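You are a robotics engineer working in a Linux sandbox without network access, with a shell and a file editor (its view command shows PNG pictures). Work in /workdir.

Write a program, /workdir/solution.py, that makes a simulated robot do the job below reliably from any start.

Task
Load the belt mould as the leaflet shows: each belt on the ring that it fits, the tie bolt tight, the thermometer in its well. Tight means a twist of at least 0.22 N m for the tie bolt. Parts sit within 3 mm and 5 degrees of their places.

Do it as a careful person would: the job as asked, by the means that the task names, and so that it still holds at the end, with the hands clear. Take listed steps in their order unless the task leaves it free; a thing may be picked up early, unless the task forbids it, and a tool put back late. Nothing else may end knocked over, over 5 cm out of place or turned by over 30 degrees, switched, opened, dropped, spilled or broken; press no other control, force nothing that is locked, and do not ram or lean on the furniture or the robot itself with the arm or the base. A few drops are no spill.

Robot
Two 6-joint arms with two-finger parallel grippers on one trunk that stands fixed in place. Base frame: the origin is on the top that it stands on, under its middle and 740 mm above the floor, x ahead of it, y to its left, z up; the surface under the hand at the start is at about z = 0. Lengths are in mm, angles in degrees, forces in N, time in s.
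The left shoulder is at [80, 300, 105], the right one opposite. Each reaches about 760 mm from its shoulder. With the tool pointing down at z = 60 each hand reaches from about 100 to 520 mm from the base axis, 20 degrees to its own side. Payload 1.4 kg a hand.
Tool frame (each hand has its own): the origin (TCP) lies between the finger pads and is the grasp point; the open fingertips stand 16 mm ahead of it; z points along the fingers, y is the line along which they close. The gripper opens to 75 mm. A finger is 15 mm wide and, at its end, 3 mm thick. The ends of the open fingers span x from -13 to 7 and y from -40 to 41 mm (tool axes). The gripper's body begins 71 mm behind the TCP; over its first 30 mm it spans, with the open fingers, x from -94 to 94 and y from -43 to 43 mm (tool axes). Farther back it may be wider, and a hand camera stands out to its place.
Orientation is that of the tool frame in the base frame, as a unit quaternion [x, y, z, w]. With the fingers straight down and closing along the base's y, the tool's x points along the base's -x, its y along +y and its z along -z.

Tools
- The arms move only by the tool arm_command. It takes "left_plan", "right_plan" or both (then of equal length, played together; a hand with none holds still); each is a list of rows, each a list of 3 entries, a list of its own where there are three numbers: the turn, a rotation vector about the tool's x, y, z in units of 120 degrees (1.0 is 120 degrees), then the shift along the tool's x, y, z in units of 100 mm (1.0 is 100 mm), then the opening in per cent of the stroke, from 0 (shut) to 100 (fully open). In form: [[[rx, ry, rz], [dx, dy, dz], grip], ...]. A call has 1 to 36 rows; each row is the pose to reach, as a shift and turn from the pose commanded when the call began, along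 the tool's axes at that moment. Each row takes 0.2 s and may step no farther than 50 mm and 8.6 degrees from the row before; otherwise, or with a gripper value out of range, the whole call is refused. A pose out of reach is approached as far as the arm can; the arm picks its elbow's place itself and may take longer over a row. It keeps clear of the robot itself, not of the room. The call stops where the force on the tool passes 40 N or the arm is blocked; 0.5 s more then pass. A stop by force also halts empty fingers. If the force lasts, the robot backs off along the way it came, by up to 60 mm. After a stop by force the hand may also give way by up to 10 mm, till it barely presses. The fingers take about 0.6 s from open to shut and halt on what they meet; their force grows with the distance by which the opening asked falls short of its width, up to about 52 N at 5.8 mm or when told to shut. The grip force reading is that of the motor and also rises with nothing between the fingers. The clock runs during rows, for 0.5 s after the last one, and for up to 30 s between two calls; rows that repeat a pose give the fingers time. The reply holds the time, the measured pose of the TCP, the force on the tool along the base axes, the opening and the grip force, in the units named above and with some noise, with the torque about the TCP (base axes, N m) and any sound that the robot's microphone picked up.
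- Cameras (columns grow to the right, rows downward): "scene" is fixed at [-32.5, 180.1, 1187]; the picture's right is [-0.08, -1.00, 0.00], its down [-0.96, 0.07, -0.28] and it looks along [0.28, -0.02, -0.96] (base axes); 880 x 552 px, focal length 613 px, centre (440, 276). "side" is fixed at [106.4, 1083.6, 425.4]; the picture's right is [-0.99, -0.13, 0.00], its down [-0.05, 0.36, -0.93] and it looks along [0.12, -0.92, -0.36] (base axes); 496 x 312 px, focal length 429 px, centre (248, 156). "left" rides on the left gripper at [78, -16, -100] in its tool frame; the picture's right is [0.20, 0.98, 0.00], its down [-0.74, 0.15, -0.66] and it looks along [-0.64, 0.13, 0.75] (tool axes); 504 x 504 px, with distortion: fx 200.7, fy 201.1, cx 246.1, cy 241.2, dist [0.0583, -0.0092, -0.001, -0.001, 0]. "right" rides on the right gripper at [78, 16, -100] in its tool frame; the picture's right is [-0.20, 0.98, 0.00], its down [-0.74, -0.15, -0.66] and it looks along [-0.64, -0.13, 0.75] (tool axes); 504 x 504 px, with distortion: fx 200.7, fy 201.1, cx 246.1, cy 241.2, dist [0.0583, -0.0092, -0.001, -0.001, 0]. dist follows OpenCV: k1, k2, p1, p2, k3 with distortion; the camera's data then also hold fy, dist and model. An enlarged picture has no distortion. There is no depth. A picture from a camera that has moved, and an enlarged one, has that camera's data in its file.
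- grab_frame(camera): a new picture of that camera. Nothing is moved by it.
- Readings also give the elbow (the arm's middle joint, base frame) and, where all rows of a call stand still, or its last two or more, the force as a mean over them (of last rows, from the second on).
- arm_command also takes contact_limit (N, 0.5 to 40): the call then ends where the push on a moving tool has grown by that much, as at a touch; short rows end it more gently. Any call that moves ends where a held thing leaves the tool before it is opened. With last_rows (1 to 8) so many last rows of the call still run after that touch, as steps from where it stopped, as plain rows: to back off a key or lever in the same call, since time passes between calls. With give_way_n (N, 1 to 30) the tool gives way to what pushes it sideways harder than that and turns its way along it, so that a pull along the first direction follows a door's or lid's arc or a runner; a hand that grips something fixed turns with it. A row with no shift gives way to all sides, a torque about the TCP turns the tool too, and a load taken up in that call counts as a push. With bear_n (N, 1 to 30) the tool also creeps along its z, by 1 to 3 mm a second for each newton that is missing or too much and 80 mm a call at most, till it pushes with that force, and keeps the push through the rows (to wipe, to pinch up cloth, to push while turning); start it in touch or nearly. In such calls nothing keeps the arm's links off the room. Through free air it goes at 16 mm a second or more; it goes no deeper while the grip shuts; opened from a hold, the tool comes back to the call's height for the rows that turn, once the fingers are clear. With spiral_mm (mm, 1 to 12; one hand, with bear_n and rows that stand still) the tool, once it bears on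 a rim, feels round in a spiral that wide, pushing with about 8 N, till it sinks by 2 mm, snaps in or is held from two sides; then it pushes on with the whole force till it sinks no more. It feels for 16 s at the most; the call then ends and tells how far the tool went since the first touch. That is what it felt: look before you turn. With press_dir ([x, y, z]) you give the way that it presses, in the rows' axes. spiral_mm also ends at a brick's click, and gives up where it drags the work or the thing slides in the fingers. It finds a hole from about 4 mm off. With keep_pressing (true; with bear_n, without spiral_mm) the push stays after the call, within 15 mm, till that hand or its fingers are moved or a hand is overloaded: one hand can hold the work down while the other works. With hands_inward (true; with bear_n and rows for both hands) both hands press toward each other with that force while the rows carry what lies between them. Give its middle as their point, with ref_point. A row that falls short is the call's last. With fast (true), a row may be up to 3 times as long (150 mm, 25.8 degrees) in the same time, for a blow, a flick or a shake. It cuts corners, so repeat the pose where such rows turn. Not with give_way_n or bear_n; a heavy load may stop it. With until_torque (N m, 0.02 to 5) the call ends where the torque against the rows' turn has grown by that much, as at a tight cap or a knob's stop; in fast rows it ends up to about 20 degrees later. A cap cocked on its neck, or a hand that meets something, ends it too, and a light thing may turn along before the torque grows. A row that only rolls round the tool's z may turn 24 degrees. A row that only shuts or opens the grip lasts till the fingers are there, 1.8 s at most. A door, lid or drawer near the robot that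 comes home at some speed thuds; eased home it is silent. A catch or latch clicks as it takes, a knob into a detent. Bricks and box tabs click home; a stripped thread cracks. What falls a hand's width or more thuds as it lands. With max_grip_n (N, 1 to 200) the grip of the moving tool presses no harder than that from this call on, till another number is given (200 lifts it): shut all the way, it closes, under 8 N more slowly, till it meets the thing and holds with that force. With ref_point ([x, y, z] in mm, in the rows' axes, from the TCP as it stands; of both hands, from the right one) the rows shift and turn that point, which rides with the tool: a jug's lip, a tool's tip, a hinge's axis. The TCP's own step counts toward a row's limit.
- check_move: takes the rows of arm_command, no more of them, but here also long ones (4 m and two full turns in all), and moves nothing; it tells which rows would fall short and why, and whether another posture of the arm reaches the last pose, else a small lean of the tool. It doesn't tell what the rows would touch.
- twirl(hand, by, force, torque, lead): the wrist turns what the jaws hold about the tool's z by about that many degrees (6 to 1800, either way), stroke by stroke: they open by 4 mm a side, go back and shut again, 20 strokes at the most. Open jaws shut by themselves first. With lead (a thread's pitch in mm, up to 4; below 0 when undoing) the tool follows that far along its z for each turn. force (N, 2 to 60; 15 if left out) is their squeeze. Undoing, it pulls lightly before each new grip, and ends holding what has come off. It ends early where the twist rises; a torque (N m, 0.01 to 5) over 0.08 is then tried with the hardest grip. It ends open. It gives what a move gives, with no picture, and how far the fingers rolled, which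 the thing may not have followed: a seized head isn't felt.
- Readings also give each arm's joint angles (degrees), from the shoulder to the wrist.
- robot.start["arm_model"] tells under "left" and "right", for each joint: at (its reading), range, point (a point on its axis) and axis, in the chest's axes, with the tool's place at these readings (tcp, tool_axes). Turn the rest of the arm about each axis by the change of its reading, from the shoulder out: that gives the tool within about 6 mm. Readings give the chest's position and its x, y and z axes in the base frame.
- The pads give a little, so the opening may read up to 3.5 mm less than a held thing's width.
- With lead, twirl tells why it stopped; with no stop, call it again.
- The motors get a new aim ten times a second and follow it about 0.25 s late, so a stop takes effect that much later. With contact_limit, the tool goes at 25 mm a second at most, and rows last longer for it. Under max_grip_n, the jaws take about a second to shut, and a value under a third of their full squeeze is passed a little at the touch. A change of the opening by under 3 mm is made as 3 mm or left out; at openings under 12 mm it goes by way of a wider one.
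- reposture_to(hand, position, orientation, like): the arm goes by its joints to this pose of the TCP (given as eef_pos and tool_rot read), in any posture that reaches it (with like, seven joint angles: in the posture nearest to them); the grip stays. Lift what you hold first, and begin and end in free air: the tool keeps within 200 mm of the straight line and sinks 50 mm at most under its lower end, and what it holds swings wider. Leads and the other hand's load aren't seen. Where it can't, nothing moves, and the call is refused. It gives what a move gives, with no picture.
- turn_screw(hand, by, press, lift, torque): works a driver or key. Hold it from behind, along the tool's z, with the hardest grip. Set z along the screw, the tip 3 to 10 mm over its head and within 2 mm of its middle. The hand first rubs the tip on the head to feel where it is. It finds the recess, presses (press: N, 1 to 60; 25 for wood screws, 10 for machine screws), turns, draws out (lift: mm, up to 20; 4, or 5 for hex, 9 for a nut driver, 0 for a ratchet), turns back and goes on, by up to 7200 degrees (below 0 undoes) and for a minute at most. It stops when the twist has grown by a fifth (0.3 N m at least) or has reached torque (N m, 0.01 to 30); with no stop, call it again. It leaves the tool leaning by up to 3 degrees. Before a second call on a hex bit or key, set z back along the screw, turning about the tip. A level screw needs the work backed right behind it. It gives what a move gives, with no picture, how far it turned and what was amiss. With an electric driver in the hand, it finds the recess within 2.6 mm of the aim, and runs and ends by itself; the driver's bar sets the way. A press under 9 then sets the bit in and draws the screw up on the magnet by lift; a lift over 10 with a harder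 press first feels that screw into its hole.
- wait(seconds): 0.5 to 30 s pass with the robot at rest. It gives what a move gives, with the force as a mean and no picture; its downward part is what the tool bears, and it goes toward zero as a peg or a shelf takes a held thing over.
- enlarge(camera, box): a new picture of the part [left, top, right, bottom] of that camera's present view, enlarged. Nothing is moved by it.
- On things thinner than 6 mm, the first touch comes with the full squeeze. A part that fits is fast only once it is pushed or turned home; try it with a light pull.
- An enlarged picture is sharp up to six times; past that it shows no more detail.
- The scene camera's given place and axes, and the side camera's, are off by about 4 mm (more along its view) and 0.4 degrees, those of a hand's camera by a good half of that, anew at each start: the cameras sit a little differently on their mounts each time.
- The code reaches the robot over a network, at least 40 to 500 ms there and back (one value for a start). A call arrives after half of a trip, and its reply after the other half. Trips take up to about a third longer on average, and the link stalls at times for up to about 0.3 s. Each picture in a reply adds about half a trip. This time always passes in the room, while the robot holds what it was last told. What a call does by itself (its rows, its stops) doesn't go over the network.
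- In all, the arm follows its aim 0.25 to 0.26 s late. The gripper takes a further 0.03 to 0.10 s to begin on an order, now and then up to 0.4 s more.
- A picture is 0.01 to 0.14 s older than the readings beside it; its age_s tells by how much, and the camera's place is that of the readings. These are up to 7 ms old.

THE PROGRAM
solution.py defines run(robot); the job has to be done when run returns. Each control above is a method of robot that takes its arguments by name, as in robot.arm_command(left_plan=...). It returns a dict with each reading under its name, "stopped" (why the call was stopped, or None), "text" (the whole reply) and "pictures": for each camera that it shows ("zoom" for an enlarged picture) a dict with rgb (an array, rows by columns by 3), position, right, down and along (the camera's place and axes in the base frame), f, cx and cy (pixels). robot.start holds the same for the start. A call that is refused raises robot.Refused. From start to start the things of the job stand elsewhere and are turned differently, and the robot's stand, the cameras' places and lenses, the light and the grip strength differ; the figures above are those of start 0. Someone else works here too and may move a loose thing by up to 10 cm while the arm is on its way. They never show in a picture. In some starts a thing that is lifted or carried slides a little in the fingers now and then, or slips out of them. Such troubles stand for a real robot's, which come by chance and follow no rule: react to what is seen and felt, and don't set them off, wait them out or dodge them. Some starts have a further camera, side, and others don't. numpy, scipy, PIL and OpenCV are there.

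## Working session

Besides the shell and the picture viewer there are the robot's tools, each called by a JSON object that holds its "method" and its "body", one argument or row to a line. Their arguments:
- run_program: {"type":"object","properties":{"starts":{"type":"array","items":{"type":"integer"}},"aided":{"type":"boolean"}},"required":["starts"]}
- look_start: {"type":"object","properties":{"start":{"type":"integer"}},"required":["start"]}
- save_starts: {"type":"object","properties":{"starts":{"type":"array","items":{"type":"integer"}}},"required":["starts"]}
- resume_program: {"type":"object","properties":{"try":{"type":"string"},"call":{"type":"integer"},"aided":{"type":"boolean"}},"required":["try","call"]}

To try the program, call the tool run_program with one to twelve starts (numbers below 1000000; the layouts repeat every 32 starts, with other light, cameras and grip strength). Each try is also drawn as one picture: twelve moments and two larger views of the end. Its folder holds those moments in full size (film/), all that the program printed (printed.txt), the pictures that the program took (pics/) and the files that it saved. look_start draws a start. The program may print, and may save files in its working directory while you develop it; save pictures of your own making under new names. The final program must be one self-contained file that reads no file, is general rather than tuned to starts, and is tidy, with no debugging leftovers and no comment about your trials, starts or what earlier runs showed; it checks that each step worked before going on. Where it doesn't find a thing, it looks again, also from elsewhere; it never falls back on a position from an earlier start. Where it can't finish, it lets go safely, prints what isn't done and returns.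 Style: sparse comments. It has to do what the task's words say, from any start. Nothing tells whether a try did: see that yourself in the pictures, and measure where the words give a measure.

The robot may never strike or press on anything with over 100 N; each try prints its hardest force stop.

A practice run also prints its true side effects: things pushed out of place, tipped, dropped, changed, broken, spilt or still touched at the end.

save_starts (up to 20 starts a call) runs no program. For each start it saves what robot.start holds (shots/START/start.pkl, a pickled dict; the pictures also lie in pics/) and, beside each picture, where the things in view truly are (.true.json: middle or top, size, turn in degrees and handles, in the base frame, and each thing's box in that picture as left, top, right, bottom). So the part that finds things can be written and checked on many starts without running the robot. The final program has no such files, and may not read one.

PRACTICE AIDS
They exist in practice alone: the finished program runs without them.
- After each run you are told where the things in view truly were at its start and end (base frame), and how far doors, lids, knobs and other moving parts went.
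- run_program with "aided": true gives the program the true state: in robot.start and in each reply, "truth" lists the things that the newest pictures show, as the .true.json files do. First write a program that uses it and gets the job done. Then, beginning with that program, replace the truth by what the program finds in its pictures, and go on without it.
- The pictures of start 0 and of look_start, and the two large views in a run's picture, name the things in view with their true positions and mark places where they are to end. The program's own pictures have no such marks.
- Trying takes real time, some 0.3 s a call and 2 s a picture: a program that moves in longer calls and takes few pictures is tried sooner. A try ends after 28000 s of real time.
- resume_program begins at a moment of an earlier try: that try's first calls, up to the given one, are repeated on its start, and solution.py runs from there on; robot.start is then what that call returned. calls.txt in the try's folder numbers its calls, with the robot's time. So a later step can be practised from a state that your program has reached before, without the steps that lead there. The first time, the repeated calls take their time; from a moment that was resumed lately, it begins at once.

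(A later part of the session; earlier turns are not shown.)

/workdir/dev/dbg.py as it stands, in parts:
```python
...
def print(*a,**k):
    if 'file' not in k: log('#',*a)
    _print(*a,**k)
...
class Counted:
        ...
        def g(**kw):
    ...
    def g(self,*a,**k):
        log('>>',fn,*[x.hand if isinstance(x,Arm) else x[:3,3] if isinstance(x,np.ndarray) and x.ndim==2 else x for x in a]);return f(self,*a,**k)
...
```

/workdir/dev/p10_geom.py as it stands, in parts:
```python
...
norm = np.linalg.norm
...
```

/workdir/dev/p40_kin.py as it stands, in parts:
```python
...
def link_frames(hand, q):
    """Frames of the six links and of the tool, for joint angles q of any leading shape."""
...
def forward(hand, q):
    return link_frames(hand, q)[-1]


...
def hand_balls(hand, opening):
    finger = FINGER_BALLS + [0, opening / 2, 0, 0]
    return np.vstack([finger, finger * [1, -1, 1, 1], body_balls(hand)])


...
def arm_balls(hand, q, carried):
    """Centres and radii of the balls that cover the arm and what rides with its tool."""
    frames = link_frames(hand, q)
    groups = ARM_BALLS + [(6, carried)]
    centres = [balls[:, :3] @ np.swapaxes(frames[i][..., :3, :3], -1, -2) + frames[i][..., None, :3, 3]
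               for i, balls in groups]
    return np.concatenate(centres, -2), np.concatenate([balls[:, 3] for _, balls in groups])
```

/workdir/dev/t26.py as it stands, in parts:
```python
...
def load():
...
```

```bash
cd /workdir && for s in 41 43 46 50; do echo "=== $s"; grep -E '^\s*[0-9]+ c[0-9]+ (#|>>|pick|plan)' runs/030_start$s/log.txt | tail -22 | cut -c1-220; done; cat dev/dv.py; cat dev/t27.py
```

```text
=== 41
 752 c168 >> recover left arm stopped: row 1 (row 1: the arm would meet the other arm; short by 6.0 mm and 0.0 degrees) 3
 752 c168 >> stack belt 42
 752 c168 plan belt 42 0.1s direct [0.2 0.1] stations 0
 752 c168 pick belt 42 left axis [-0.3  0.  -1. ] at [ 2.5 19.4 22.9]
 753 c169 # stack belt 42: left arm stopped: row 1 (row 1: the arm would meet the other arm; short by 6.0 mm and 0.0 degrees)
 753 c169 >> recover left arm stopped: row 1 (row 1: the arm would meet the other arm; short by 6.0 mm and 0.0 degrees) 4
 754 c169 >> stack belt 42
 754 c169 plan belt 42 0.3s direct [0.2 0.1] stations 0
 754 c169 pick belt 42 left axis [-0.3  0.  -1. ] at [ 2.5 19.4 22.9]
 755 c170 # stack belt 42: left arm stopped: row 1 (row 1: the arm would meet the other arm; short by 6.0 mm and 0.0 degrees)
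 755 c170 >> recover left arm stopped: row 1 (row 1: the arm would meet the other arm; short by 6.0 mm and 0.0 degrees) 5
 756 c170 >> stack belt 42
 756 c170 plan belt 42 0.1s direct [0.2 0.1] stations 0
 756 c170 pick belt 42 left axis [-0.3  0.  -1. ] at [ 2.5 19.4 22.9]
 757 c171 # stack belt 42: left arm stopped: row 1 (row 1: the arm would meet the other arm; short by 6.0 mm and 0.0 degrees)
 757 c171 >> recover left arm stopped: row 1 (row 1: the arm would meet the other arm; short by 6.0 mm and 0.0 degrees) 6
 757 c171 >> stack belt 42
 757 c171 plan belt 42 0.1s direct [0.2 0.1] stations 0
 757 c171 pick belt 42 left axis [-0.3  0.  -1. ] at [ 2.5 19.4 22.9]
 758 c172 # stack belt 42: left arm stopped: row 1 (row 1: the arm would meet the other arm; short by 6.0 mm and 0.0 degrees)
 758 c172 >> clear_hands
 768 c173 # Not done: stack belt 42, stack ring 36, stack belt 36, stack cover, stack collar, insert bolt, tighten bolt, insert thermometer
=== 43
2003 c461 # insert thermometer: right arm stopped: row 16 (row 16: the arm would meet the other arm; short by 12.0 mm and 2.0 degrees)
2003 c461 >> recover right arm stopped: row 16 (row 16: the arm would meet the other arm; short by 12.0 mm and 2.0 degrees) 1
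2003 c461 >> look_from_above ['thermometer']
2004 c462 # insert thermometer: left arm stopped: row 1 (row 1: the arm would meet the other arm; short by 6.0 mm and 1.0 degrees)
2004 c462 >> recover left arm stopped: row 1 (row 1: the arm would meet the other arm; short by 6.0 mm and 1.0 degrees) 2
2004 c462 >> look_from_above ['thermometer']
2124 c509 >> look_around ['thermometer']
2156 c516 # insert thermometer: right arm stopped: row 16 (row 16: the arm would meet the other arm; short by 11.0 mm and 1.0 degrees)
2156 c516 >> recover right arm stopped: row 16 (row 16: the arm would meet the other arm; short by 11.0 mm and 1.0 degrees) 3
2156 c516 >> look_from_above ['thermometer']
2157 c517 # insert thermometer: left arm stopped: row 2 (row 2: the arm would meet the other arm; short by 18.0 mm and 3.0 degrees)
2157 c517 >> recover left arm stopped: row 2 (row 2: the arm would meet the other arm; short by 18.0 mm and 3.0 degrees) 4
2157 c517 >> look_from_above ['thermometer']
2159 c518 # insert thermometer: left arm stopped: row 1 (row 1: the arm would meet the other arm; short by 7.0 mm and 1.0 degrees)
2159 c518 >> recover left arm stopped: row 1 (row 1: the arm would meet the other arm; short by 7.0 mm and 1.0 degrees) 5
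2159 c518 >> look_from_above ['thermometer']
2160 c519 # insert thermometer: left arm stopped: row 1 (row 1: the arm would meet the other arm; short by 6.0 mm and 1.0 degrees)
2160 c519 >> recover left arm stopped: row 1 (row 1: the arm would meet the other arm; short by 6.0 mm and 1.0 degrees) 6
2160 c519 >> look_from_above ['thermometer']
2161 c520 # insert thermometer: left arm stopped: row 1 (row 1: the arm would meet the other arm; short by 6.0 mm and 1.0 degrees)
2161 c520 >> clear_hands
2171 c521 # Not done: insert thermometer
=== 46
 440 c82 >> recover right arm stopped: row 4 (row 4: the arm would meet the robot's body; short by 5.0 mm and 1.0 degrees) 3
 445 c83 >> stack belt 60
 446 c83 plan belt 60 0.2s direct [0.  0.2] stations 0
 446 c83 pick belt 60 right axis [-0.4  0.  -0.9] at [ 5.3 28.4 22.6]
 458 c88 # stack belt 60: right arm stopped: row 4 (row 4: the arm would meet the robot's body; short by 5.0 mm and 1.0 degrees)
 458 c88 >> recover right arm stopped: row 4 (row 4: the arm would meet the robot's body; short by 5.0 mm and 1.0 degrees) 4
 462 c89 >> stack belt 60
 462 c89 plan belt 60 0.2s direct [0.  0.2] stations 0
 462 c89 pick belt 60 right axis [-0.4  0.  -0.9] at [ 5.3 28.4 22.6]
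 472 c94 # stack belt 60: right arm stopped: row 4 (row 4: the arm would meet the robot's body; short by 6.0 mm and 1.0 degrees)
 472 c94 >> recover right arm stopped: row 4 (row 4: the arm would meet the robot's body; short by 6.0 mm and 1.0 degrees) 5
 475 c95 >> stack belt 60
 475 c95 plan belt 60 0.2s direct [0.  0.2] stations 0
 475 c95 pick belt 60 right axis [-0.4  0.  -0.9] at [ 5.3 28.4 22.6]
 486 c100 # stack belt 60: right arm stopped: row 4 (row 4: the arm would meet the robot's body; short by 4.0 mm and 1.0 degrees)
 486 c100 >> recover right arm stopped: row 4 (row 4: the arm would meet the robot's body; short by 4.0 mm and 1.0 degrees) 6
 491 c101 >> stack belt 60
 491 c101 plan belt 60 0.3s direct [0.  0.2] stations 0
 491 c101 pick belt 60 right axis [-0.4  0.  -0.9] at [ 5.3 28.4 22.6]
 504 c106 # stack belt 60: right arm stopped: row 4 (row 4: the arm would meet the robot's body; short by 4.0 mm and 1.0 degrees)
 504 c106 >> clear_hands
 514 c108 # Not done: stack belt 60, stack ring 54, stack belt 54, stack ring 48, stack belt 48, stack ring 42, stack belt 42, stack ring 36, stack belt 36, stack cover, stack collar, insert bolt, tighten bolt, insert th
=== 50
 918 c231 >> recover left arm stopped: row 2 (row 2: the arm would meet the robot's body; short by 3.0 mm and 0.0 degrees) 3
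 922 c232 >> stack cover
 922 c232 plan cover 0.0s direct [0.6 inf] stations 0
 922 c232 pick cover left axis [-0.4  0.  -0.9] at [ 3.6  0.  19. ]
 932 c237 # stack cover: left arm stopped: row 2 (row 2: the arm would meet the robot's body; short by 3.0 mm and 0.0 degrees)
 932 c237 >> recover left arm stopped: row 2 (row 2: the arm would meet the robot's body; short by 3.0 mm and 0.0 degrees) 4
 936 c238 >> stack cover
 936 c238 plan cover 0.0s direct [0.6 inf] stations 0
 936 c238 pick cover left axis [-0.4  0.  -0.9] at [ 3.6  0.  19. ]
 947 c243 # stack cover: left arm stopped: row 4 (row 4: the arm would meet the robot's body; short by 7.0 mm and 1.0 degrees)
 947 c243 >> recover left arm stopped: row 4 (row 4: the arm would meet the robot's body; short by 7.0 mm and 1.0 degrees) 5
 951 c244 >> stack cover
 951 c244 plan cover 0.0s direct [0.6 inf] stations 0
 951 c244 pick cover left axis [-0.4  0.  -0.9] at [ 3.6  0.  19. ]
 961 c249 # stack cover: left arm stopped: row 2 (row 2: the arm would meet the robot's body; short by 3.0 mm and 0.0 degrees)
 961 c249 >> recover left arm stopped: row 2 (row 2: the arm would meet the robot's body; short by 3.0 mm and 0.0 degrees) 6
 963 c250 >> stack cover
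 963 c250 plan cover 0.0s direct [0.6 inf] stations 0
 963 c250 pick cover left axis [-0.4  0.  -0.9] at [ 3.6  0.  19. ]
 973 c255 # stack cover: left arm stopped: row 2 (row 2: the arm would meet the robot's body; short by 3.0 mm and 0.0 degrees)
 973 c255 >> clear_hands
 977 c256 # Not done: stack cover, stack collar, insert bolt, tighten bolt, insert thermometer
import json,pickle,glob,sys,time,os
from PIL import Image
for f in sorted(glob.glob('/workdir/dev/p[0-9][0-9]_*.py')): exec(compile(open(f).read(),f,'exec'))
np.set_printoptions(precision=2,suppress=True,linewidth=170)
def loadpic(f):
    d=json.load(open(f[:-4]+'.json'));d['rgb']=np.array(Image.open(f).convert('RGB'));return d
def truth(s):
    T={}
    for f in glob.glob(f'/workdir/shots/{s%32}/pics/*.true.json')+glob.glob(f'/workdir/shots/{s%32+32}/pics/*.true.json'):
        for x in json.load(open(f))['things']:
            n=x['name'];d=int(x['size'][0])
            k=f'ring{d}' if n.endswith('ring') else f'belt{d}' if n.endswith('belt') else n.split()[-1]
            T[k]=x
    return T
def dots(im,view,shape,T,f,steel=False,r=12):
    v=view.part(apply(T,shape.centre),shape.bound,steel);k=Contour(v,shape,T)
    if len(k.px):
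        for p,o in zip(k.px-v.c+view.c,k.offsets(2.3)):
            cv2.circle(im,tuple(np.int32(f(p)*16)),r,(0,255,0) if abs(o)<1.3 else (255,0,0),-1,cv2.LINE_AA,4)
def draw(view,items,z=1,r=12):
    im=cv2.resize(view.rgb,None,fx=z,fy=z,interpolation=cv2.INTER_CUBIC)
    for sh,T in items: dots(im,view,sh,T,lambda p:(p+.5)*z-.5,sh in(BOLT,THERMOMETER,LEAFLET),r)
    return im
def crop(view,shape,T,w=200,text='',steel=False,k=1.25):
    c=view.project(apply(T,shape.centre));r=shape.bound*view.scale(apply(T,shape.centre))*k;z=w/2/r
    im=cv2.warpAffine(view.rgb,np.array([[z,0,w/2-z*c[0]],[0,z,w/2-z*c[1]]]),(w,w),flags=cv2.INTER_CUBIC)
    dots(im,view,shape,T,lambda p:(p-c)*z+w/2,steel)
    cv2.putText(im,text,(2,12),0,0.42,(255,0,255),1)
    return im
def tile(ims,cols,out='/workdir/m.png',w=None):
    if w: ims=[cv2.resize(i,(w,int(w*i.shape[0]/i.shape[1])),interpolation=cv2.INTER_AREA) for i in ims]
    h=max(i.shape[0] for i in ims);w=max(i.shape[1] for i in ims)
    W=np.zeros((h*((len(ims)+cols-1)//cols),w*cols,3),np.uint8)
    for k,i in enumerate(ims): W[k//cols*h:k//cols*h+i.shape[0],k%cols*w:k%cols*w+i.shape[1]]=i
    Image.fromarray(W).save(out)

class Fake:
    Refused=Exception
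    def __init__(s,start): s.start=pickle.load(open(f'/workdir/shots/{start%32}/start.pkl','rb'))
def offline(path,start):
    st=pickle.load(open(path,'rb'));t=Table(Fake(start))
    for h,(c,o,l,m) in st['arms'].items():
        a=t.arms[h];a.sent=a.told=c;a.q=inverse(h,c);a.opening,a.load=o,l;a.camera.anchor=m;a.width=o
    for n,(A,F,p,v) in sorted(st['things'].items(),key=lambda kv:kv[1][2] is not None):
        t.things[n]=Frame(t.estimate,n,A,F,p and (t.arms.get(p) or t.things[p]),v)
    t.estimate.x,t.estimate.P,t.estimate.slots=st['x'],st['P'],st['slots']
    return t
def why(room,q):
    c,r=room.arm.balls(np.array([q]),room.carried);c=c[0];o=[]
    for sh,T in room.solids:
        d=sh.distance(apply(inv(T),c))-r;o.append((round(d.min()),next((n for n,x in SHAPES.items() if x is sh),type(sh).__name__),int(d.argmin())))
    return sorted(o)[:3],round((c[:,2]-r).min()),room.gaps(np.array([q])).round()
from t26 import *
from scipy.optimize import minimize
B,F=load();QB=np.array([b[0] for b in B]);oth=np.array([b[1] for b in B])
# frame, centre, radius
S=[(-1,(0,0,30),50),(-1,(0,65,15),30),(-1,(0,-65,15),30)]+[(1,(0,0,z),50) for z in (0,53,106,158,211,264)]+[(2,(20,0,50),45),(2,(85,0,58),42),(2,(140,0,60),42),(2,(195,0,60),42),(2,(245,0,60),42),(3,(60,0,0),40),(3,(74,0,50),40),(5,(35,0,0),38),
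  (6,(0,22,0),14),(6,(0,-22,0),14),(6,(-25,25,-40),25),(6,(-25,-25,-40),25),(6,(-70,28,-85),28),(6,(-70,-28,-85),28),(6,(-20,28,-85),28),(6,(-20,-28,-85),28),(6,(78,-16,-108),22),(6,(35,-10,-118),20)]
fr=np.array([s[0] for s in S]);C=np.array([s[1] for s in S],float);R0=np.array([s[2] for s in S],float)
grp=np.array([0,1,1,2,3,3,3,3,4,5,6,6,6,7,8,9,10,11,11,12,12,13,13,14,14,15,16])
def dist(Q):
    c=[]
    for k,h in enumerate(SIDES):
        L=link_frames(h,Q[:,k])+[np.tile(shift(*arm_foot(h)),(len(Q),1,1))];T=np.stack([L[f] for f in fr],1)
        c.append(np.einsum('ncij,cj->nci',T[...,:3,:3],C*[1,1-2*k,1])+T[...,:3,3])
    o=norm(c[0][:,:,None]-c[1][:,None],axis=-1);w=np.minimum(*[norm(x[:,:,None]-x[:,None],axis=-1) for x in c])
    w[:,~((fr>=3)[:,None]&(fr<=1))]=999
    return o,w
DB,DF=dist(QB),dist(F)
def gp(D,r): return [(d-r[:,None]-r).min((1,2)) for d in D]
def res(x):
    r=R0+x[grp];g=np.minimum(*gp(DB,r));f=np.minimum(*gp(DF,r))
    return np.r_[np.where(g>0,4*g,g),0.7*np.minimum(f,0),0.5*x]
x=least_squares(res,np.zeros(17),loss='soft_l1',f_scale=4).x;r=R0+x[grp]
np.set_printoptions(precision=0);print([(s[0],s[1],round(v)) for s,v in zip(S,r)])
o,w=gp(DB,r);g=np.minimum(o,w);p=[0,5,25,50,75,90,95,98,100]
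print('other',np.percentile(g[oth],p),'own',np.percentile(g[~oth],p),'free',np.percentile(np.minimum(*gp(DF,r)),p))
for i in np.argsort(-g)[:8]: print(round(g[i]),oth[i],B[i][2],QB[i].ravel())
```

```bash
cd /workdir && cat dev/t26.py dev/t25.py dev/e10.py; cd dev && python t27.py
```

```text
from dv import *
import re
from scipy.optimize import least_squares
def load():
    B=[];F=[]
    for f in glob.glob('/workdir/runs/*/guard.pkl'):
      for k,qs,text in pickle.load(open(f,'rb')):
        m=[(int(a),b,float(c),h) for h,a,b,c in re.findall(r'(left|right) hand would fall short: [^(]*\(row (\d+): ([^;]*); short by ([\d.]+)',text)]
        if not m: F+=[qs[-1],qs[-6]];continue
        i,w,s,h=min(m);i-=1
        if 'meet' not in w or i<10: continue
        a=h=='right';step=norm(forward(h,qs[i,int(a)])[:3,3]-forward(h,qs[i-1,int(a)])[:3,3])
        B.append((qs[i]+(qs[i-1]-qs[i])*min(s/step,3),'other' in w,h))
    return B,np.array(F)
def segd(a,b,c,d):
    u,v,w=b-a,d-c,a-c
    A,Bb,C,Dd,E=(u*u).sum(-1)+1e-9,(u*v).sum(-1),(v*v).sum(-1)+1e-9,(u*w).sum(-1),(v*w).sum(-1)
    s=np.clip((Bb*E-C*Dd)/np.maximum(A*C-Bb*Bb,1e-9),0,1);t=np.clip((Bb*s+E)/C,0,1);s=np.clip((Bb*t-Dd)/A,0,1)
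    return norm(w+s[...,None]*u-t[...,None]*v,axis=-1)
# frame (-1 static), a, b, r
M=[(-1,(0,0,10),(0,0,60),50),(-1,(0,-70,5),(0,70,5),35),(0,(20,0,0),(20,0,41),50),(1,(0,0,0),(0,0,264),50),(2,(0,0,0),(55,0,55),42),(2,(55,0,55),(245,0,60),42),(3,(0,0,0),(74,0,0),42),(3,(74,0,0),(74,0,50),42),(5,(10,0,0),(60,0,0),38),
   (6,(0,22,10),(-40,30,-60),12),(6,(-76,-30,-86),(-76,30,-86),20),(6,(-22,-30,-86),(-22,30,-86),20),(6,(86,-16,-108),(10,-8,-125),20),(6,(0,-22,10),(-40,-30,-60),12)]
fr=np.array([m[0] for m in M]);P0=np.array([[*m[1],*m[2],m[3]] for m in M],float)
def frames(qs):
    out=[]
    for k,h in enumerate(SIDES):
        L=link_frames(h,qs[:,k]);L=L+[np.tile(shift(*arm_foot(h)),(len(qs),1,1))];out.append(np.stack([L[f] for f in fr],1))
    return out
def caps(Fr,P):
    o=[]
    for k in (0,1):
        m=np.array([1,1-2*k,1]);o.append([np.einsum('ncij,cj->nci',Fr[k][...,:3,:3],P[:,s]*m)+Fr[k][...,:3,3] for s in (slice(0,3),slice(3,6))])
    return o
def gapsof(Fr,P):
    (a,b),(c,d)=caps(Fr,P);r=P[:,6]
    G=segd(a[:,:,None],b[:,:,None],c[:,None],d[:,None])-r[:,None]-r
    hi,lo=fr>=3,fr<=1
    own=[segd(x[:,hi,None],y[:,hi,None],x[:,None,lo],y[:,None,lo])-r[hi,None]-r[lo] for x,y in((a,b),(c,d))]
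    return G.min((1,2)),own[0].min((1,2)),own[1].min((1,2))
if __name__=='__main__':
    B,F=load();print(len(B),len(F));FB=frames(np.array([b[0] for b in B]));FF=frames(F)
    oth=np.array([b[1] for b in B])
    def res(p):
        P=p.reshape(P0.shape);g=np.min(gapsof(FB,P),0);f=np.min(gapsof(FF,P),0)
        return np.r_[g,np.minimum(f,0),(P-P0).ravel()*0.08]
    r=least_squares(res,P0.ravel(),loss='soft_l1',f_scale=2,max_nfev=40)
    P=r.x.reshape(P0.shape);np.set_printoptions(precision=0)
    for f,p in zip(fr,P): print(f,p)
    g=r.fun[:len(B)];print('other',np.percentile(g[oth],[0,5,25,50,75,90,95,100]),'own',np.percentile(g[~oth],[0,5,25,50,75,90,95,100]),'free',np.percentile(r.fun[len(B):len(B)+len(F)],[0,2,5,10]))
    np.save('guardP.npy',P)
from dv import *
import re,collections
D=pickle.load(open('/workdir/runs/031_start0/guard.pkl','rb'))
hb={h:hand_balls(h,40) for h in SIDES}
lab=['upper']*7+['fore']*5+['w3']*2+['w5']*3+['fing']*(2*len(FINGER_BALLS))+['body']*9+['cam']*4
def events(kind):
    for k,qs,text in D:
        if k!=kind: continue
        m=[(int(a),b,float(c)) for a,b,c in re.findall(r'\(row (\d+): ([^;]*); short by ([\d.]+)',text)]
        if not m: yield qs,None;continue
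        i,w,s=min(m)
        if 'meet' in w and i>9: yield qs,i-1
if __name__=='__main__':
  print(collections.Counter((k,(re.findall(r'\(row \d+: ([^;]*)',t)+['ok'])[0]) for k,_,t in D))
  res=collections.defaultdict(list)
  for qs,i in events('other'):
    q=qs[-1 if i is None else i-1]
    c,r=arm_balls('left',q[0],hb['left']);d,s=arm_balls('right',q[1],hb['right'])
    G=cdist(c,d)-r[:,None]-s;a,b=np.unravel_index(G.argmin(),G.shape)
    res[tuple(sorted((lab[a],lab[b])))].append(int(G.min()) if i else 'free%d'%G.min())
  for k,v in res.items(): print(k,sorted(v,key=str))
  res=collections.defaultdict(list)
  for qs,i in events('own'):
    q=qs[-1 if i is None else i-1]
    c,r=arm_balls('left',q[0],hb['left'])
    d=np.vstack([c[:7],[60,300,25],[60,300,65]]);s=np.r_[r[:7],50,50]
    G=(cdist(c,d)-r[:,None]-s)[12:];a,b=np.unravel_index(G.argmin(),G.shape)
    res[lab[a+12],'up%d'%b if b<7 else 'foot'].append(int(G.min()) if i else 'f%d'%G.min())
  for k,v in sorted(res.items()): print(k,sorted(v,key=str))

def run(robot):
    table=begin(robot);st=Mover(table);st.unfold()
    for a in st.arms: st.park(a,30)
    L,R=st.arms;rng=np.random.default_rng(int(abs(robot.start['left_force'][0]*1000+robot.start['right_force'][1]*77+robot.start['right_eef_pos'][2]*10)))
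    def rq(side):
        while True:
            q=rng.uniform(LOWEST+4,HIGHEST-4);q[4]*=rng.random()**.5
            T=forward(side,q)
            if T[2,3]>8 and T[2,2]<0.4 and np.abs(inverse(side,T)-q).max()<.1 and T[0,3]>-120: return q
    hb={h:hand_balls(h,40) for h in SIDES}
    def gaps(kind,qs):
        c,r=arm_balls('left',qs[:,0],hb['left'])
        if kind=='other':
            d,s=arm_balls('right',qs[:,1],hb['right'])
            return (norm(c[:,:,None]-d[:,None],axis=-1)-r[:,None]-s).min((1,2))
        if kind=='mast': return (MAST.distance(c.reshape(-1,3)).reshape(c.shape[:2])-r).min(1)
        foot=np.vstack([c[0,:0],[60,300,25],[60,300,65]])
        own=(norm(c[:,12:,None]-c[:,None,:7],axis=-1)-r[12:,None]-r[:7]).min((1,2))
        return np.minimum(own,(norm(c[:,12:,None]-foot,axis=-1)-r[12:,None]-50).min((1,2)))
    out=[];q0=np.array([L.aim,R.aim])
    for n in range(420):
        kind=('other','mast','own')[n%3]
        while True:
            q1=np.array([rq('left'),rq('right') if kind=='other' else q0[1]])
            if gaps(kind,q1[None])[0]>(-10 if kind!='own' else 15): continue
            t=np.linspace(0,1,120);qs=q0+t[:,None,None]*(q1-q0);g=gaps(kind,qs)
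            a=max(np.argmax(g<(100 if kind!='own' else 70))-1,1);b=np.argmax(g<-15) or 119
            ts=np.r_[np.linspace(0,t[a],10)[1:-1],np.linspace(t[a],t[b],28)];qs=q0+ts[:,None,None]*(q1-q0)
            if np.abs(inverse('left',forward('left',qs[:,0]))-qs[:,0]).max()<.1 and np.abs(inverse('right',forward('right',qs[:,1]))-qs[:,1]).max()<.1: break
        plans={}
        for k,arm in enumerate(st.arms):
            if k==0 or kind=='other':
                plans[arm.hand+'_plan']=[[(rotvec(D[:3,:3])/120).tolist(),(D[:3,3]/100).tolist(),53] for D in inv(arm.command)@forward(arm.hand,qs[:,k])]
        try: r=robot.check_move(**plans)
        except robot.Refused as e: log('refused',e);continue
        out.append((kind,qs,r['text']))
        if n<6: log(kind,r['text'][:700],list(r))
    pickle.dump(out,open('guard.pkl','wb'))
[(-1, (0, 0, 30), 50), (-1, (0, 65, 15), 72), (-1, (0, -65, 15), 72), (1, (0, 0, 0), 60), (1, (0, 0, 53), 56), (1, (0, 0, 106), 56), (1, (0, 0, 158), 56), (1, (0, 0, 211), 56), (1, (0, 0, 264), 75), (2, (20, 0, 50), 91), (2, (85, 0, 58), 60), (2, (140, 0, 60), 60), (2, (195, 0, 60), 60), (2, (245, 0, 60), 38), (3, (60, 0, 0), 48), (3, (74, 0, 50), 52), (5, (35, 0, 0), 42), (6, (0, 22, 0), 8), (6, (0, -22, 0), 8), (6, (-25, 25, -40), 17), (6, (-25, -25, -40), 17), (6, (-70, 28, -85), 30), (6, (-70, -28, -85), 30), (6, (-20, 28, -85), 29), (6, (-20, -28, -85), 29), (6, (78, -16, -108), 16), (6, (35, -10, -118), 14)]
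other [-31. -25. -12.  -3.   2.   8.   9.  13.  20.] own [-52. -26. -13.  -6.  -1.   7.  63.  87. 112.] free [-87. -28.  -4.  42. 122. 144. 159. 170. 174.]
112 False left [-88. -13. 119.  59.   5. -54. -30. -28.  97.  33.   0.   0.]
105 False left [-71.   6. 118.  42. -33.  -7. -30. -28.  97.  33.   0.   0.]
89 False left [-82. -20. 144.   9. -10.  44. -30. -28.  97.  33.   0.   0.]
85 False left [-74.  -4. 121.  48. -36.  38. -30. -28.  97.  33.   0.   0.]
82 False left [-88.  17. 100.  74.  13.  24. -30. -28.  97.  33.   0.   0.]
80 False left [-75.   1. 146. -39.   5. -32. -30. -28.  97.  33.   0.   0.]
64 False left [-85. -26. 134.  30. -11.  10. -30. -28.  97.  33.   0.   0.]
59 False left [-84. -26. 148.   8. -10.  36. -30. -28.  97.  33.   0.   0.]
```

View /workdir/start0/pics/000_side.png

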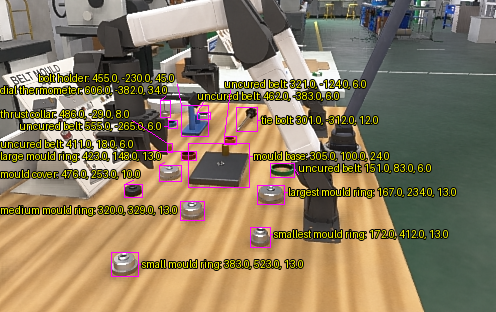

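View /workdir/start0/pics/000_scene.png

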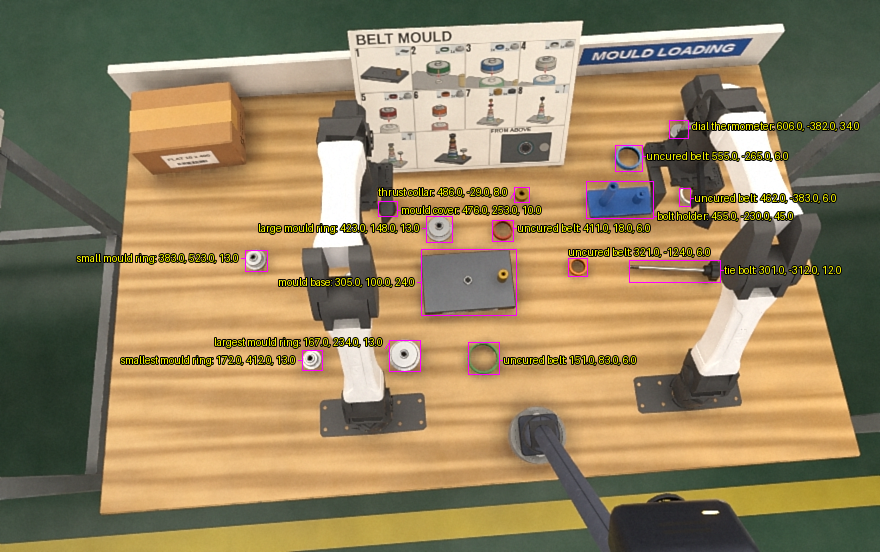

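```bash
cd /workdir/dev && cat > t28.py <<'E'
from t26 import *
B,F=load()
hb=hand_balls('left',40)
np.set_printoptions(precision=0)
rows=[]
for q,o,h in B:
    if o: continue
    c,r=arm_balls('left',q[0],hb)
    L=link_frames('left',q[0]);T=L[-1]
    own=(cdist(c[12:],c[:7])-r[12:,None]-r[:7]).min()
    foot=(norm(c[12:]-[60,300,30],axis=1)-r[12:]-50).min()
    rows.append((round(min(own,foot)),round(own),round(foot),q[0].round(),T[:3,3].round(),T[:3,2].round(1),L[4][:3,3].round()))
for r in sorted(rows,key=lambda r:-r[0])[:45]: print(r[0],r[1],r[2],'q',r[3],'tcp',r[4],'z',(r[5]*10).astype(int),'w',r[6])
print(len(rows))
for q2,q3,q4 in ((-27.7,96.6,33.1),(-10,75,37),(0,62,40),(0,55,47),(-5,65,42)):
    q=np.array([0,q2,q3,q4,0,0]);c,r=arm_balls('left',q,hb);print(q,forward('left',q)[:3,3],(c[7:,2]-r[7:]).min(),(c[:,0]+r).max()-60)
E
python t28.py
```

```text
211 211 361 q [-46.  15. 107. -25. -27.  52.] tcp [ 414. -136.  230.] z [  3 -10  -1] w [337.  11. 275.]
210 210 493 q [-80.  91.  23. -34.  53. -64.] tcp [ 298. -407.   76.] z [ 9 -4  1] w [ 167. -296.   72.]
207 207 492 q [-80.  73.  40. -43.  -6. -23.] tcp [ 157. -454.  177.] z [ 1 -9  3] w [ 161. -283.  161.]
204 204 500 q [-63.  48.  36.  23. -19.  13.] tcp [ 323. -312.  262.] z [  1 -10  -3] w [ 298. -166.  349.]
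199 199 334 q [-53.  10.  86.  33.  26.  44.] tcp [413.  -6. 241.] z [ 8 -3 -6] w [282.   1. 352.]
192 192 456 q [-66.  68.  61. -62. -34. -77.] tcp [ 219. -364.  159.] z [-2 -9  3] w [ 290. -212.  124.]
144 144 206 q [-75.   1. 146. -39.   5. -32.] tcp [ 159. -115.   85.] z [ 3 -9 -3] w [130.  31. 172.]
136 136 185 q [-88. -13. 119.  59.   5. -54.] tcp [ 50.  48. 111.] z [  1  -3 -10] w [ 69.  68. 281.]
123 123 150 q [-82. -20. 144.   9. -10.  44.] tcp [106. -19.  77.] z [-1 -7 -7] w [ 91.  82. 215.]
103 103 159 q [-71.   6. 118.  42. -33.  -7.] tcp [ 69. -11.  66.] z [-4 -4 -8] w [162.  13. 209.]
96 96 120 q [-84. -26. 148.   8. -10.  36.] tcp [89. -2. 78.] z [-1 -8 -6] w [ 81. 102. 214.]
93 93 135 q [-74.  -4. 121.  48. -36.  38.] tcp [64. 17. 85.] z [-5 -4 -8] w [135.  44. 239.]
78 78 196 q [-88.  17. 100.  74.  13.  24.] tcp [126.  45.  79.] z [  2   2 -10] w [ 73. -28. 226.]
63 72 63 q [ 81.  22. 128.  67.  16. -54.] tcp [ 68. 428. -10.] z [-4 -5 -8] w [ 99. 546. 110.]
62 62 113 q [-85. -26. 134.  30. -11.  10.] tcp [ 62.  14. 118.] z [-1 -7 -7] w [ 80.  94. 269.]
55 55 73 q [ 84.   2. 139.  58.  18.  53.] tcp [-12. 440.  17.] z [-3 -3 -9] w [ 80. 505. 146.]
54 54 57 q [-68.   6. 133.  64.  -1. -37.] tcp [ 80. 172.  13.] z [-2  4 -9] w [143.  91. 152.]
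52 52 71 q [ 51.  -5. 146.  52.  29.  60.] tcp [ 53. 475.  25.] z [-5  2 -9] w [173. 442. 143.]
51 54 51 q [-22.  25. 136.  64. -19. -61.] tcp [115. 182.  -7.] z [-7  0 -7] w [258. 221.  80.]
51 51 77 q [ 96.  -3. 136.  67.   5.  83.] tcp [-11. 437.  25.] z [ 0 -3 -9] w [ 40. 501. 177.]
49 49 64 q [ 77.  -1. 134.  65.  -9.  53.] tcp [ 82. 436.  23.] z [ 1 -3 -9] w [108. 507. 177.]
42 42 76 q [-81.  -3. 137.  58.   9.  42.] tcp [137. 169.  20.] z [  1   2 -10] w [ 93.  96. 169.]
39 39 132 q [-79.   0. 117.  66. -35.  15.] tcp [16. 77. 95.] z [-6 -1 -8] w [110.  42. 235.]
36 36 81 q [-70.   6. 141.  54. -45. -19.] tcp [-15. 136.  41.] z [-8  0 -7] w [131. 108. 126.]
34 34 35 q [-49.  -5. 143.  51.  56. -49.] tcp [247. 266.  37.] z [ 6  6 -6] w [189. 153. 152.]
34 34 54 q [ 11.   9. 139.  67.  23.  49.] tcp [135. 412.  31.] z [-6  3 -8] w [256. 339. 130.]
33 33 59 q [ 81.  -9. 136.  70. -24.  79.] tcp [107. 425.  35.] z [ 4 -3 -9] w [ 89. 485. 195.]
32 32 70 q [-52. -26. 151.  52. -36. -57.] tcp [ 36. 125.  62.] z [-4 -4 -8] w [147. 189. 176.]
32 32 51 q [ 79.  15. 135.  39.  -1.  17.] tcp [ 86. 481. -53.] z [  0  -2 -10] w [107. 546. 104.]
30 30 66 q [108.  -1. 137.  60.   6.  39.] tcp [-24. 411.  17.] z [  0  -3 -10] w [ -5. 498. 164.]
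30 30 56 q [113. -20. 162.  33. -57. -98.] tcp [152. 501.  74.] z [ 8  4 -5] w [  6. 425. 126.]
25 25 32 q [ 54.  22. 136.  63. -15. -19.] tcp [155. 334.  -1.] z [-2 -7 -7] w [190. 476.  89.]
23 44 23 q [114.  28. 135.  73. -51.  88.] tcp [115. 428.   2.] z [ 9 -2 -3] w [-24. 494.  78.]
21 21 26 q [ -5.  23. 143.  69. -29. -94.] tcp [130. 175.   6.] z [-8 -4 -5] w [241. 283.  81.]
21 21 87 q [-27. -54. 137.  54. -24.  45.] tcp [203. 183. 152.] z [ 4 -6 -7] w [142. 258. 293.]
21 21 86 q [-90.  20. 127.  60.  34.   4.] tcp [155. 139.  13.] z [ 6  4 -7] w [ 60.  39. 115.]
19 19 29 q [117.   3. 144.  64.  29. -64.] tcp [-17. 350.   3.] z [-2 -6 -7] w [-22. 462. 133.]
19 19 19 q [-22.   3. 151.  58.  31.  82.] tcp [186. 383.  14.] z [-2  7 -7] w [204. 243. 112.]
18 18 51 q [ 19. -32. 150.  57. -23. -38.] tcp [195. 251.  50.] z [ 2 -3 -9] w [184. 343. 195.]
18 18 47 q [-45. -14. 147.  66. -35. -74.] tcp [ 39. 135.  67.] z [-6 -2 -8] w [167. 192. 167.]
17 17 47 q [ 55.  12. 149.  41.  34.  31.] tcp [ 24. 443. -19.] z [-6  1 -8] w [164. 448.  81.]
17 17 38 q [-77.   3. 131.  74.   5. -22.] tcp [ 80. 199.  47.] z [ 0  5 -9] w [108.  88. 176.]
17 17 72 q [ 75. -60. 149.  56.  -6. -44.] tcp [144. 428.  91.] z [ 2  5 -8] w [ 80. 375. 241.]
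16 16 85 q [ 45. -74. 146.  64.  -0.  93.] tcp [134. 436. 137.] z [ 5  5 -7] w [ 83. 323. 257.]
16 16 69 q [ 98. -51. 147.  59. -20. -33.] tcp [121. 434.  88.] z [ 3  4 -9] w [ 46. 394. 238.]
128
[  0. -28.  97.  33.   0.   0.] [390. 300. 390.] 307.2606798382479 345.0507476064294
[  0 -10  75  37   0   0] [457. 300. 430.] 347.24952070403356 411.64043334815494
[ 0  0 62 40  0  0] [494. 300. 444.] 361.33772101421914 448.9491066159709
[ 0  0 55 47  0  0] [472. 300. 466.] 383.0156821234861 427.0729048024275
[ 0 -5 65 42  0  0] [465. 300. 449.] 366.7972570834275 419.962347974493
```

```bash
cd /workdir/dev && cat > t28.py <<'E'
from t26 import *
import collections
hb=hand_balls('left',40)
np.set_printoptions(precision=0)
D=pickle.load(open('/workdir/runs/031_start0/guard.pkl','rb'))
n=0
for k,qs,text in D:
    if k!='mast': continue
    m=[(int(a),b,float(c),h) for h,a,b,c in re.findall(r'(left|right) hand would fall short: [^(]*\(row (\d+): ([^;]*); short by ([\d.]+)',text)]
    i=min(m)[0]-1 if m else -1
    c,r=arm_balls('left',qs[i,0],hb);g=np.hypot(c[:,0],c[:,1])-r;j=g.argmin()
    own=(cdist(c[12:],c[:7])-r[12:,None]-r[:7]).min()
    low=c[:,2]-r<150
    if m or n%8==0: print(min(m)[1][-12:] if m else 'free',i,'axis gap %.0f'%g[j],c[j],'own %.0f'%own,'lowgap %.0f'%(g[low&(np.arange(len(g))>6)].min(initial=999)))
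    n+=1
E
python t28.py
```

```text
free -1 axis gap 20 [ 21.   6. 384.] own 142 lowgap 999
he other arm 24 axis gap 72 [106.  39. 338.] own 207 lowgap 171
free -1 axis gap 22 [ 22.  33. 402.] own 137 lowgap 999
he other arm 27 axis gap 59 [ 95.  29. 309.] own 206 lowgap 270
he other arm 26 axis gap 61 [102.  10. 421.] own 211 lowgap 999
free -1 axis gap 22 [ 64.  -7. 294.] own 200 lowgap 92
he other arm 28 axis gap 52 [ 88.  51. 234.] own 191 lowgap 354
he other arm 32 axis gap 34 [ 75.  -8. 475.] own 179 lowgap 999
free -1 axis gap 18 [ 28. -22. 504.] own 193 lowgap 999
he other arm 31 axis gap 38 [ 76.  21. 406.] own 205 lowgap 999
robot's body 35 axis gap 22 [ 63.  -3. 315.] own 77 lowgap 32
free -1 axis gap 21 [ 21.  33. 257.] own 113 lowgap 45
he other arm 29 axis gap 48 [ 88.  43. 218.] own 196 lowgap 275
free -1 axis gap 18 [ 38.   8. 278.] own 168 lowgap 999
robot's body 34 axis gap 26 [ 21.  35. 170.] own 133 lowgap 31
he other arm 27 axis gap 61 [ 98.  23. 325.] own 126 lowgap 210
he other arm 28 axis gap 53 [ 94.  11. 273.] own 212 lowgap 110
he other arm 35 axis gap 22 [ 59. -24. 385.] own 212 lowgap 999
free -1 axis gap 21 [ 42.  -8. 248.] own 155 lowgap 999
he other arm 30 axis gap 44 [ 84.  18. 540.] own 190 lowgap 999
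he other arm 32 axis gap 35 [ 76.   4. 364.] own 201 lowgap 262
he other arm 27 axis gap 57 [ 95.  26. 266.] own 206 lowgap 99
robot's body 34 axis gap 25 [ 28.  27. 140.] own 95 lowgap 25
he other arm 33 axis gap 29 [ 69.  -7. 355.] own 110 lowgap 999
free -1 axis gap 22 [ 53.  27. 388.] own 204 lowgap 999
robot's body 33 axis gap 28 [ 42.  11. 171.] own 92 lowgap 32
free -1 axis gap 23 [ 50.  38. 578.] own 198 lowgap 999
he other arm 32 axis gap 34 [ 75.   8. 317.] own 207 lowgap 999
he other arm 30 axis gap 43 [ 85.   6. 344.] own 210 lowgap 999
free -1 axis gap 26 [ 66. -17. 355.] own 211 lowgap 999
he other arm 34 axis gap 23 [ 63. -10. 410.] own 161 lowgap 999
free -1 axis gap 19 [ 29. -23. 466.] own 199 lowgap 999
he other arm 29 axis gap 45 [ 85. -14. 335.] own 184 lowgap 202
robot's body 34 axis gap 42 [ 60. -18.  54.] own 143 lowgap 42
he other arm 27 axis gap 59 [ 90.  61. 250.] own 211 lowgap 317
free -1 axis gap 26 [ 67.  15. 533.] own 166 lowgap 999
he other arm 34 axis gap 24 [ 61.  21. 382.] own 200 lowgap 999
robot's body 31 axis gap 39 [ 38. -16.  65.] own 103 lowgap 39
free -1 axis gap 21 [ 62.  -0. 352.] own 166 lowgap 119
he other arm 32 axis gap 42 [ 82.  -8. 448.] own 198 lowgap 999
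free -1 axis gap 20 [ 34.  18. 327.] own 194 lowgap 999
he shoulder) 25 axis gap 67 [106.  18. 296.] own 138 lowgap 160
robot's body 34 axis gap 24 [ 36.  23. 165.] own 123 lowgap 24
he other arm 34 axis gap 26 [ 68.   1. 449.] own 208 lowgap 999
he other arm 28 axis gap 54 [ 94.  44. 219.] own 202 lowgap 114
he other arm 28 axis gap 53 [ 94.  -0. 420.] own 169 lowgap 999
free -1 axis gap 22 [ 53.  30. 418.] own 207 lowgap 999
he other arm 32 axis gap 32 [ 72.   5. 298.] own 205 lowgap 323
```

```bash
cd /workdir && awk '/insert thermometer/{f=1} f' runs/030_start43/log.txt | cut -c1-200 | head -60; cat lg vv
```

```text
2003 c461 # insert thermometer: right arm stopped: row 16 (row 16: the arm would meet the other arm; short by 12.0 mm and 2.0 degrees)
2003 c461 >> recover right arm stopped: row 16 (row 16: the arm would meet the other arm; short by 12.0 mm and 2.0 degrees) 1
2003 c461 checkpoint 461
2003 c461 >> look_from_above ['thermometer']
2004 c462 # insert thermometer: left arm stopped: row 1 (row 1: the arm would meet the other arm; short by 6.0 mm and 1.0 degrees)
2004 c462 >> recover left arm stopped: row 1 (row 1: the arm would meet the other arm; short by 6.0 mm and 1.0 degrees) 2
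2004 c462 checkpoint 462
2004 c462 >> look_from_above ['thermometer']
2034 c473 survey scene 1s [] missing ['thermometer']
2064 c485 survey scene 3s [] missing ['thermometer']
2095 c497 survey scene 2s [] missing ['thermometer']
2124 c509 survey scene 1s [] missing ['thermometer']
2124 c509 >> look_around ['thermometer']
2137 c512   settle right 22 err [-1.3  1.7 -7.2] 1.1 q [78. 10. 76. 72.  0. -1.] F [0.4, 1.6, 2.0] w 55.9 dr [ 0.  0.  0.  0.  0. -0.]
2139 c513    see right fingers OK sup 0.83 sh 1.00 moved [-0.   0.   0.1] 0.0
2139 c513    see right group OK sup 0.76 sh 0.83 moved [0.5 0.2 0.4] 0.2
2139 c513    see right base OK sup 0.83 sh 0.69 moved [ 0.4 -0.1  0.1] 0.1
2139 c513    see right ring 60 OK sup 0.80 sh 0.27 moved [-0.  0. -0.] 0.0
2139 c513    see right ring 54 OK sup 0.69 sh 0.24 moved [-0.1  0.1  0. ] 0.0
2139 c513    see right belt 60 OK sup 0.68 sh 0.55 moved [-0.1  0.1  0. ] 0.0
2139 c513    see right ring 48 OK sup 0.74 sh 0.23 moved [-0.2  0.1 -0.1] 0.0
2139 c513    see right belt 54 OK sup 0.59 sh 0.58 moved [-0.1  0.3  0.1] 0.0
2139 c513    see right ring 42 OK sup 0.91 sh 0.23 moved [-0.  -0.  -0.1] 0.0
2139 c513    see right belt 48 OK sup 0.74 sh 0.61 moved [-0.2  0.3 -0. ] 0.0
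2140 c513 survey right 1s [] missing ['thermometer']
2147 c514   settle right 12 err [-1.  -1.3  1.6] 0.2 q [49. 30. 50. 72.  0. -1.] F [-3.4, -2.5, -2.0] w 55.9 dr [ 0.  -0.   0.   0.1  0.  -0.1]
2148 c515    see right fingers OK sup 0.90 sh 1.00 moved [-0.  0.  0.] 0.0
2148 c515    see right group OK sup 0.81 sh 0.70 moved [-0.9 -0.2 -0.1] 0.2
2148 c515    see right base OK sup 0.92 sh 0.44 moved [ 0.  -0.4 -0.1] 0.0
2148 c515    see right ring 60 OK sup 0.65 sh 0.23 moved [-0.2  0.1  0.1] 0.0
2149 c515    see right ring 54 OK sup 0.75 sh 0.26 moved [-0.1  0.1  0.1] 0.0
2149 c515    see right belt 60 OK sup 0.87 sh 0.50 moved [-0.2  0.2 -0. ] 0.0
2149 c515    see right ring 48 OK sup 0.82 sh 0.27 moved [-0.1  0.1  0.1] 0.0
2149 c515    see right belt 54 OK sup 0.76 sh 0.52 moved [-0.2  0.3  0.1] 0.0
2149 c515    see right ring 42 OK sup 0.75 sh 0.27 moved [-0.2 -0.2 -0.2] 0.0
2149 c515    see right belt 48 OK sup 0.88 sh 0.54 moved [-0.1  0.2  0.1] 0.0
2149 c515 survey right 1s [] missing ['thermometer']
2156 c516 # insert thermometer: right arm stopped: row 16 (row 16: the arm would meet the other arm; short by 11.0 mm and 1.0 degrees)
2156 c516 >> recover right arm stopped: row 16 (row 16: the arm would meet the other arm; short by 11.0 mm and 1.0 degrees) 3
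2156 c516 checkpoint 516
2156 c516 >> look_from_above ['thermometer']
2157 c517 # insert thermometer: left arm stopped: row 2 (row 2: the arm would meet the other arm; short by 18.0 mm and 3.0 degrees)
2157 c517 >> recover left arm stopped: row 2 (row 2: the arm would meet the other arm; short by 18.0 mm and 3.0 degrees) 4
2157 c517 checkpoint 517
2157 c517 >> look_from_above ['thermometer']
2159 c518 # insert thermometer: left arm stopped: row 1 (row 1: the arm would meet the other arm; short by 7.0 mm and 1.0 degrees)
2159 c518 >> recover left arm stopped: row 1 (row 1: the arm would meet the other arm; short by 7.0 mm and 1.0 degrees) 5
2159 c518 checkpoint 518
2159 c518 >> look_from_above ['thermometer']
2160 c519 # insert thermometer: left arm stopped: row 1 (row 1: the arm would meet the other arm; short by 6.0 mm and 1.0 degrees)
2160 c519 >> recover left arm stopped: row 1 (row 1: the arm would meet the other arm; short by 6.0 mm and 1.0 degrees) 6
2160 c519 checkpoint 519
2160 c519 >> look_from_above ['thermometer']
2161 c520 # insert thermometer: left arm stopped: row 1 (row 1: the arm would meet the other arm; short by 6.0 mm and 1.0 degrees)
2161 c520 >> clear_hands
2171 c521 # Not done: insert thermometer
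#!/bin/bash
# lg RUN [regex to drop] [from call]
f=$(ls -d /workdir/runs/$1*|head -1)/log.txt
awk -v c=${3:-0} '{n=substr($2,2)+0; if(n>=c) print}' $f | grep -Ev "${2:-see .* OK}" | cut -c6-190 | sed 's/  */ /g; s/\[ /[/g; s/ \]/]/g; s/\. / /g'
#!/usr/bin/env python
import sys,glob
from PIL import Image
r=glob.glob(f'/workdir/runs/{sys.argv[1]}*')[0];w=int(sys.argv[2]);cols=int(sys.argv[3]);fs=[]
for a in sys.argv[4:]:
    if '-' in a:
        lo,hi=map(int,a.split('-'));fs+=[f for f in sorted(glob.glob(r+'/v*.jpg')) if lo<=int(f[-7:-4])<=hi]
    elif a[0]=='p': fs+=sorted(glob.glob(r+'/pics/%03d_*.png'%int(a[1:])))
    elif a[0]=='f': fs+=[sorted(glob.glob(r+'/film/*'))[int(a[1:])]]
    else: fs.append(r+'/v%03d.jpg'%int(a))
from PIL import ImageDraw
ims=[Image.open(f).convert('RGB') for f in fs];ims=[i.resize((w,w*i.height//i.width),Image.LANCZOS) for i in ims]
h=max(i.height for i in ims);cols=min(cols,len(ims));W=Image.new('RGB',(w*cols,h*-(-len(ims)//cols)))
for k,(i,f) in enumerate(zip(ims,fs)):
    ImageDraw.Draw(i).text((3,3),f.split('/')[-1][:-4],fill=(255,0,255));W.paste(i,(k%cols*w,k//cols*h))
W.save('/workdir/m.png')
```

```bash
cd /workdir && awk '/>> insert thermometer/{f=1} f' runs/030_start43/log.txt | awk '{n=substr($2,2)+0; if(n<462) print}' | cut -c6-190 | sed 's/  */ /g' | grep -Ev 'see .* (ring|belt|fingers|group|base|collar|cover).* OK' | head -90; ./vv 030_start43 330 4 425-450
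```

```text
Traceback (most recent call last):
  File "/workdir/./vv", line 13, in <module>
    h=max(i.height for i in ims);cols=min(cols,len(ims));W=Image.new('RGB',(w*cols,h*-(-len(ims)//cols)))
ValueError: max() iterable argument is empty
```

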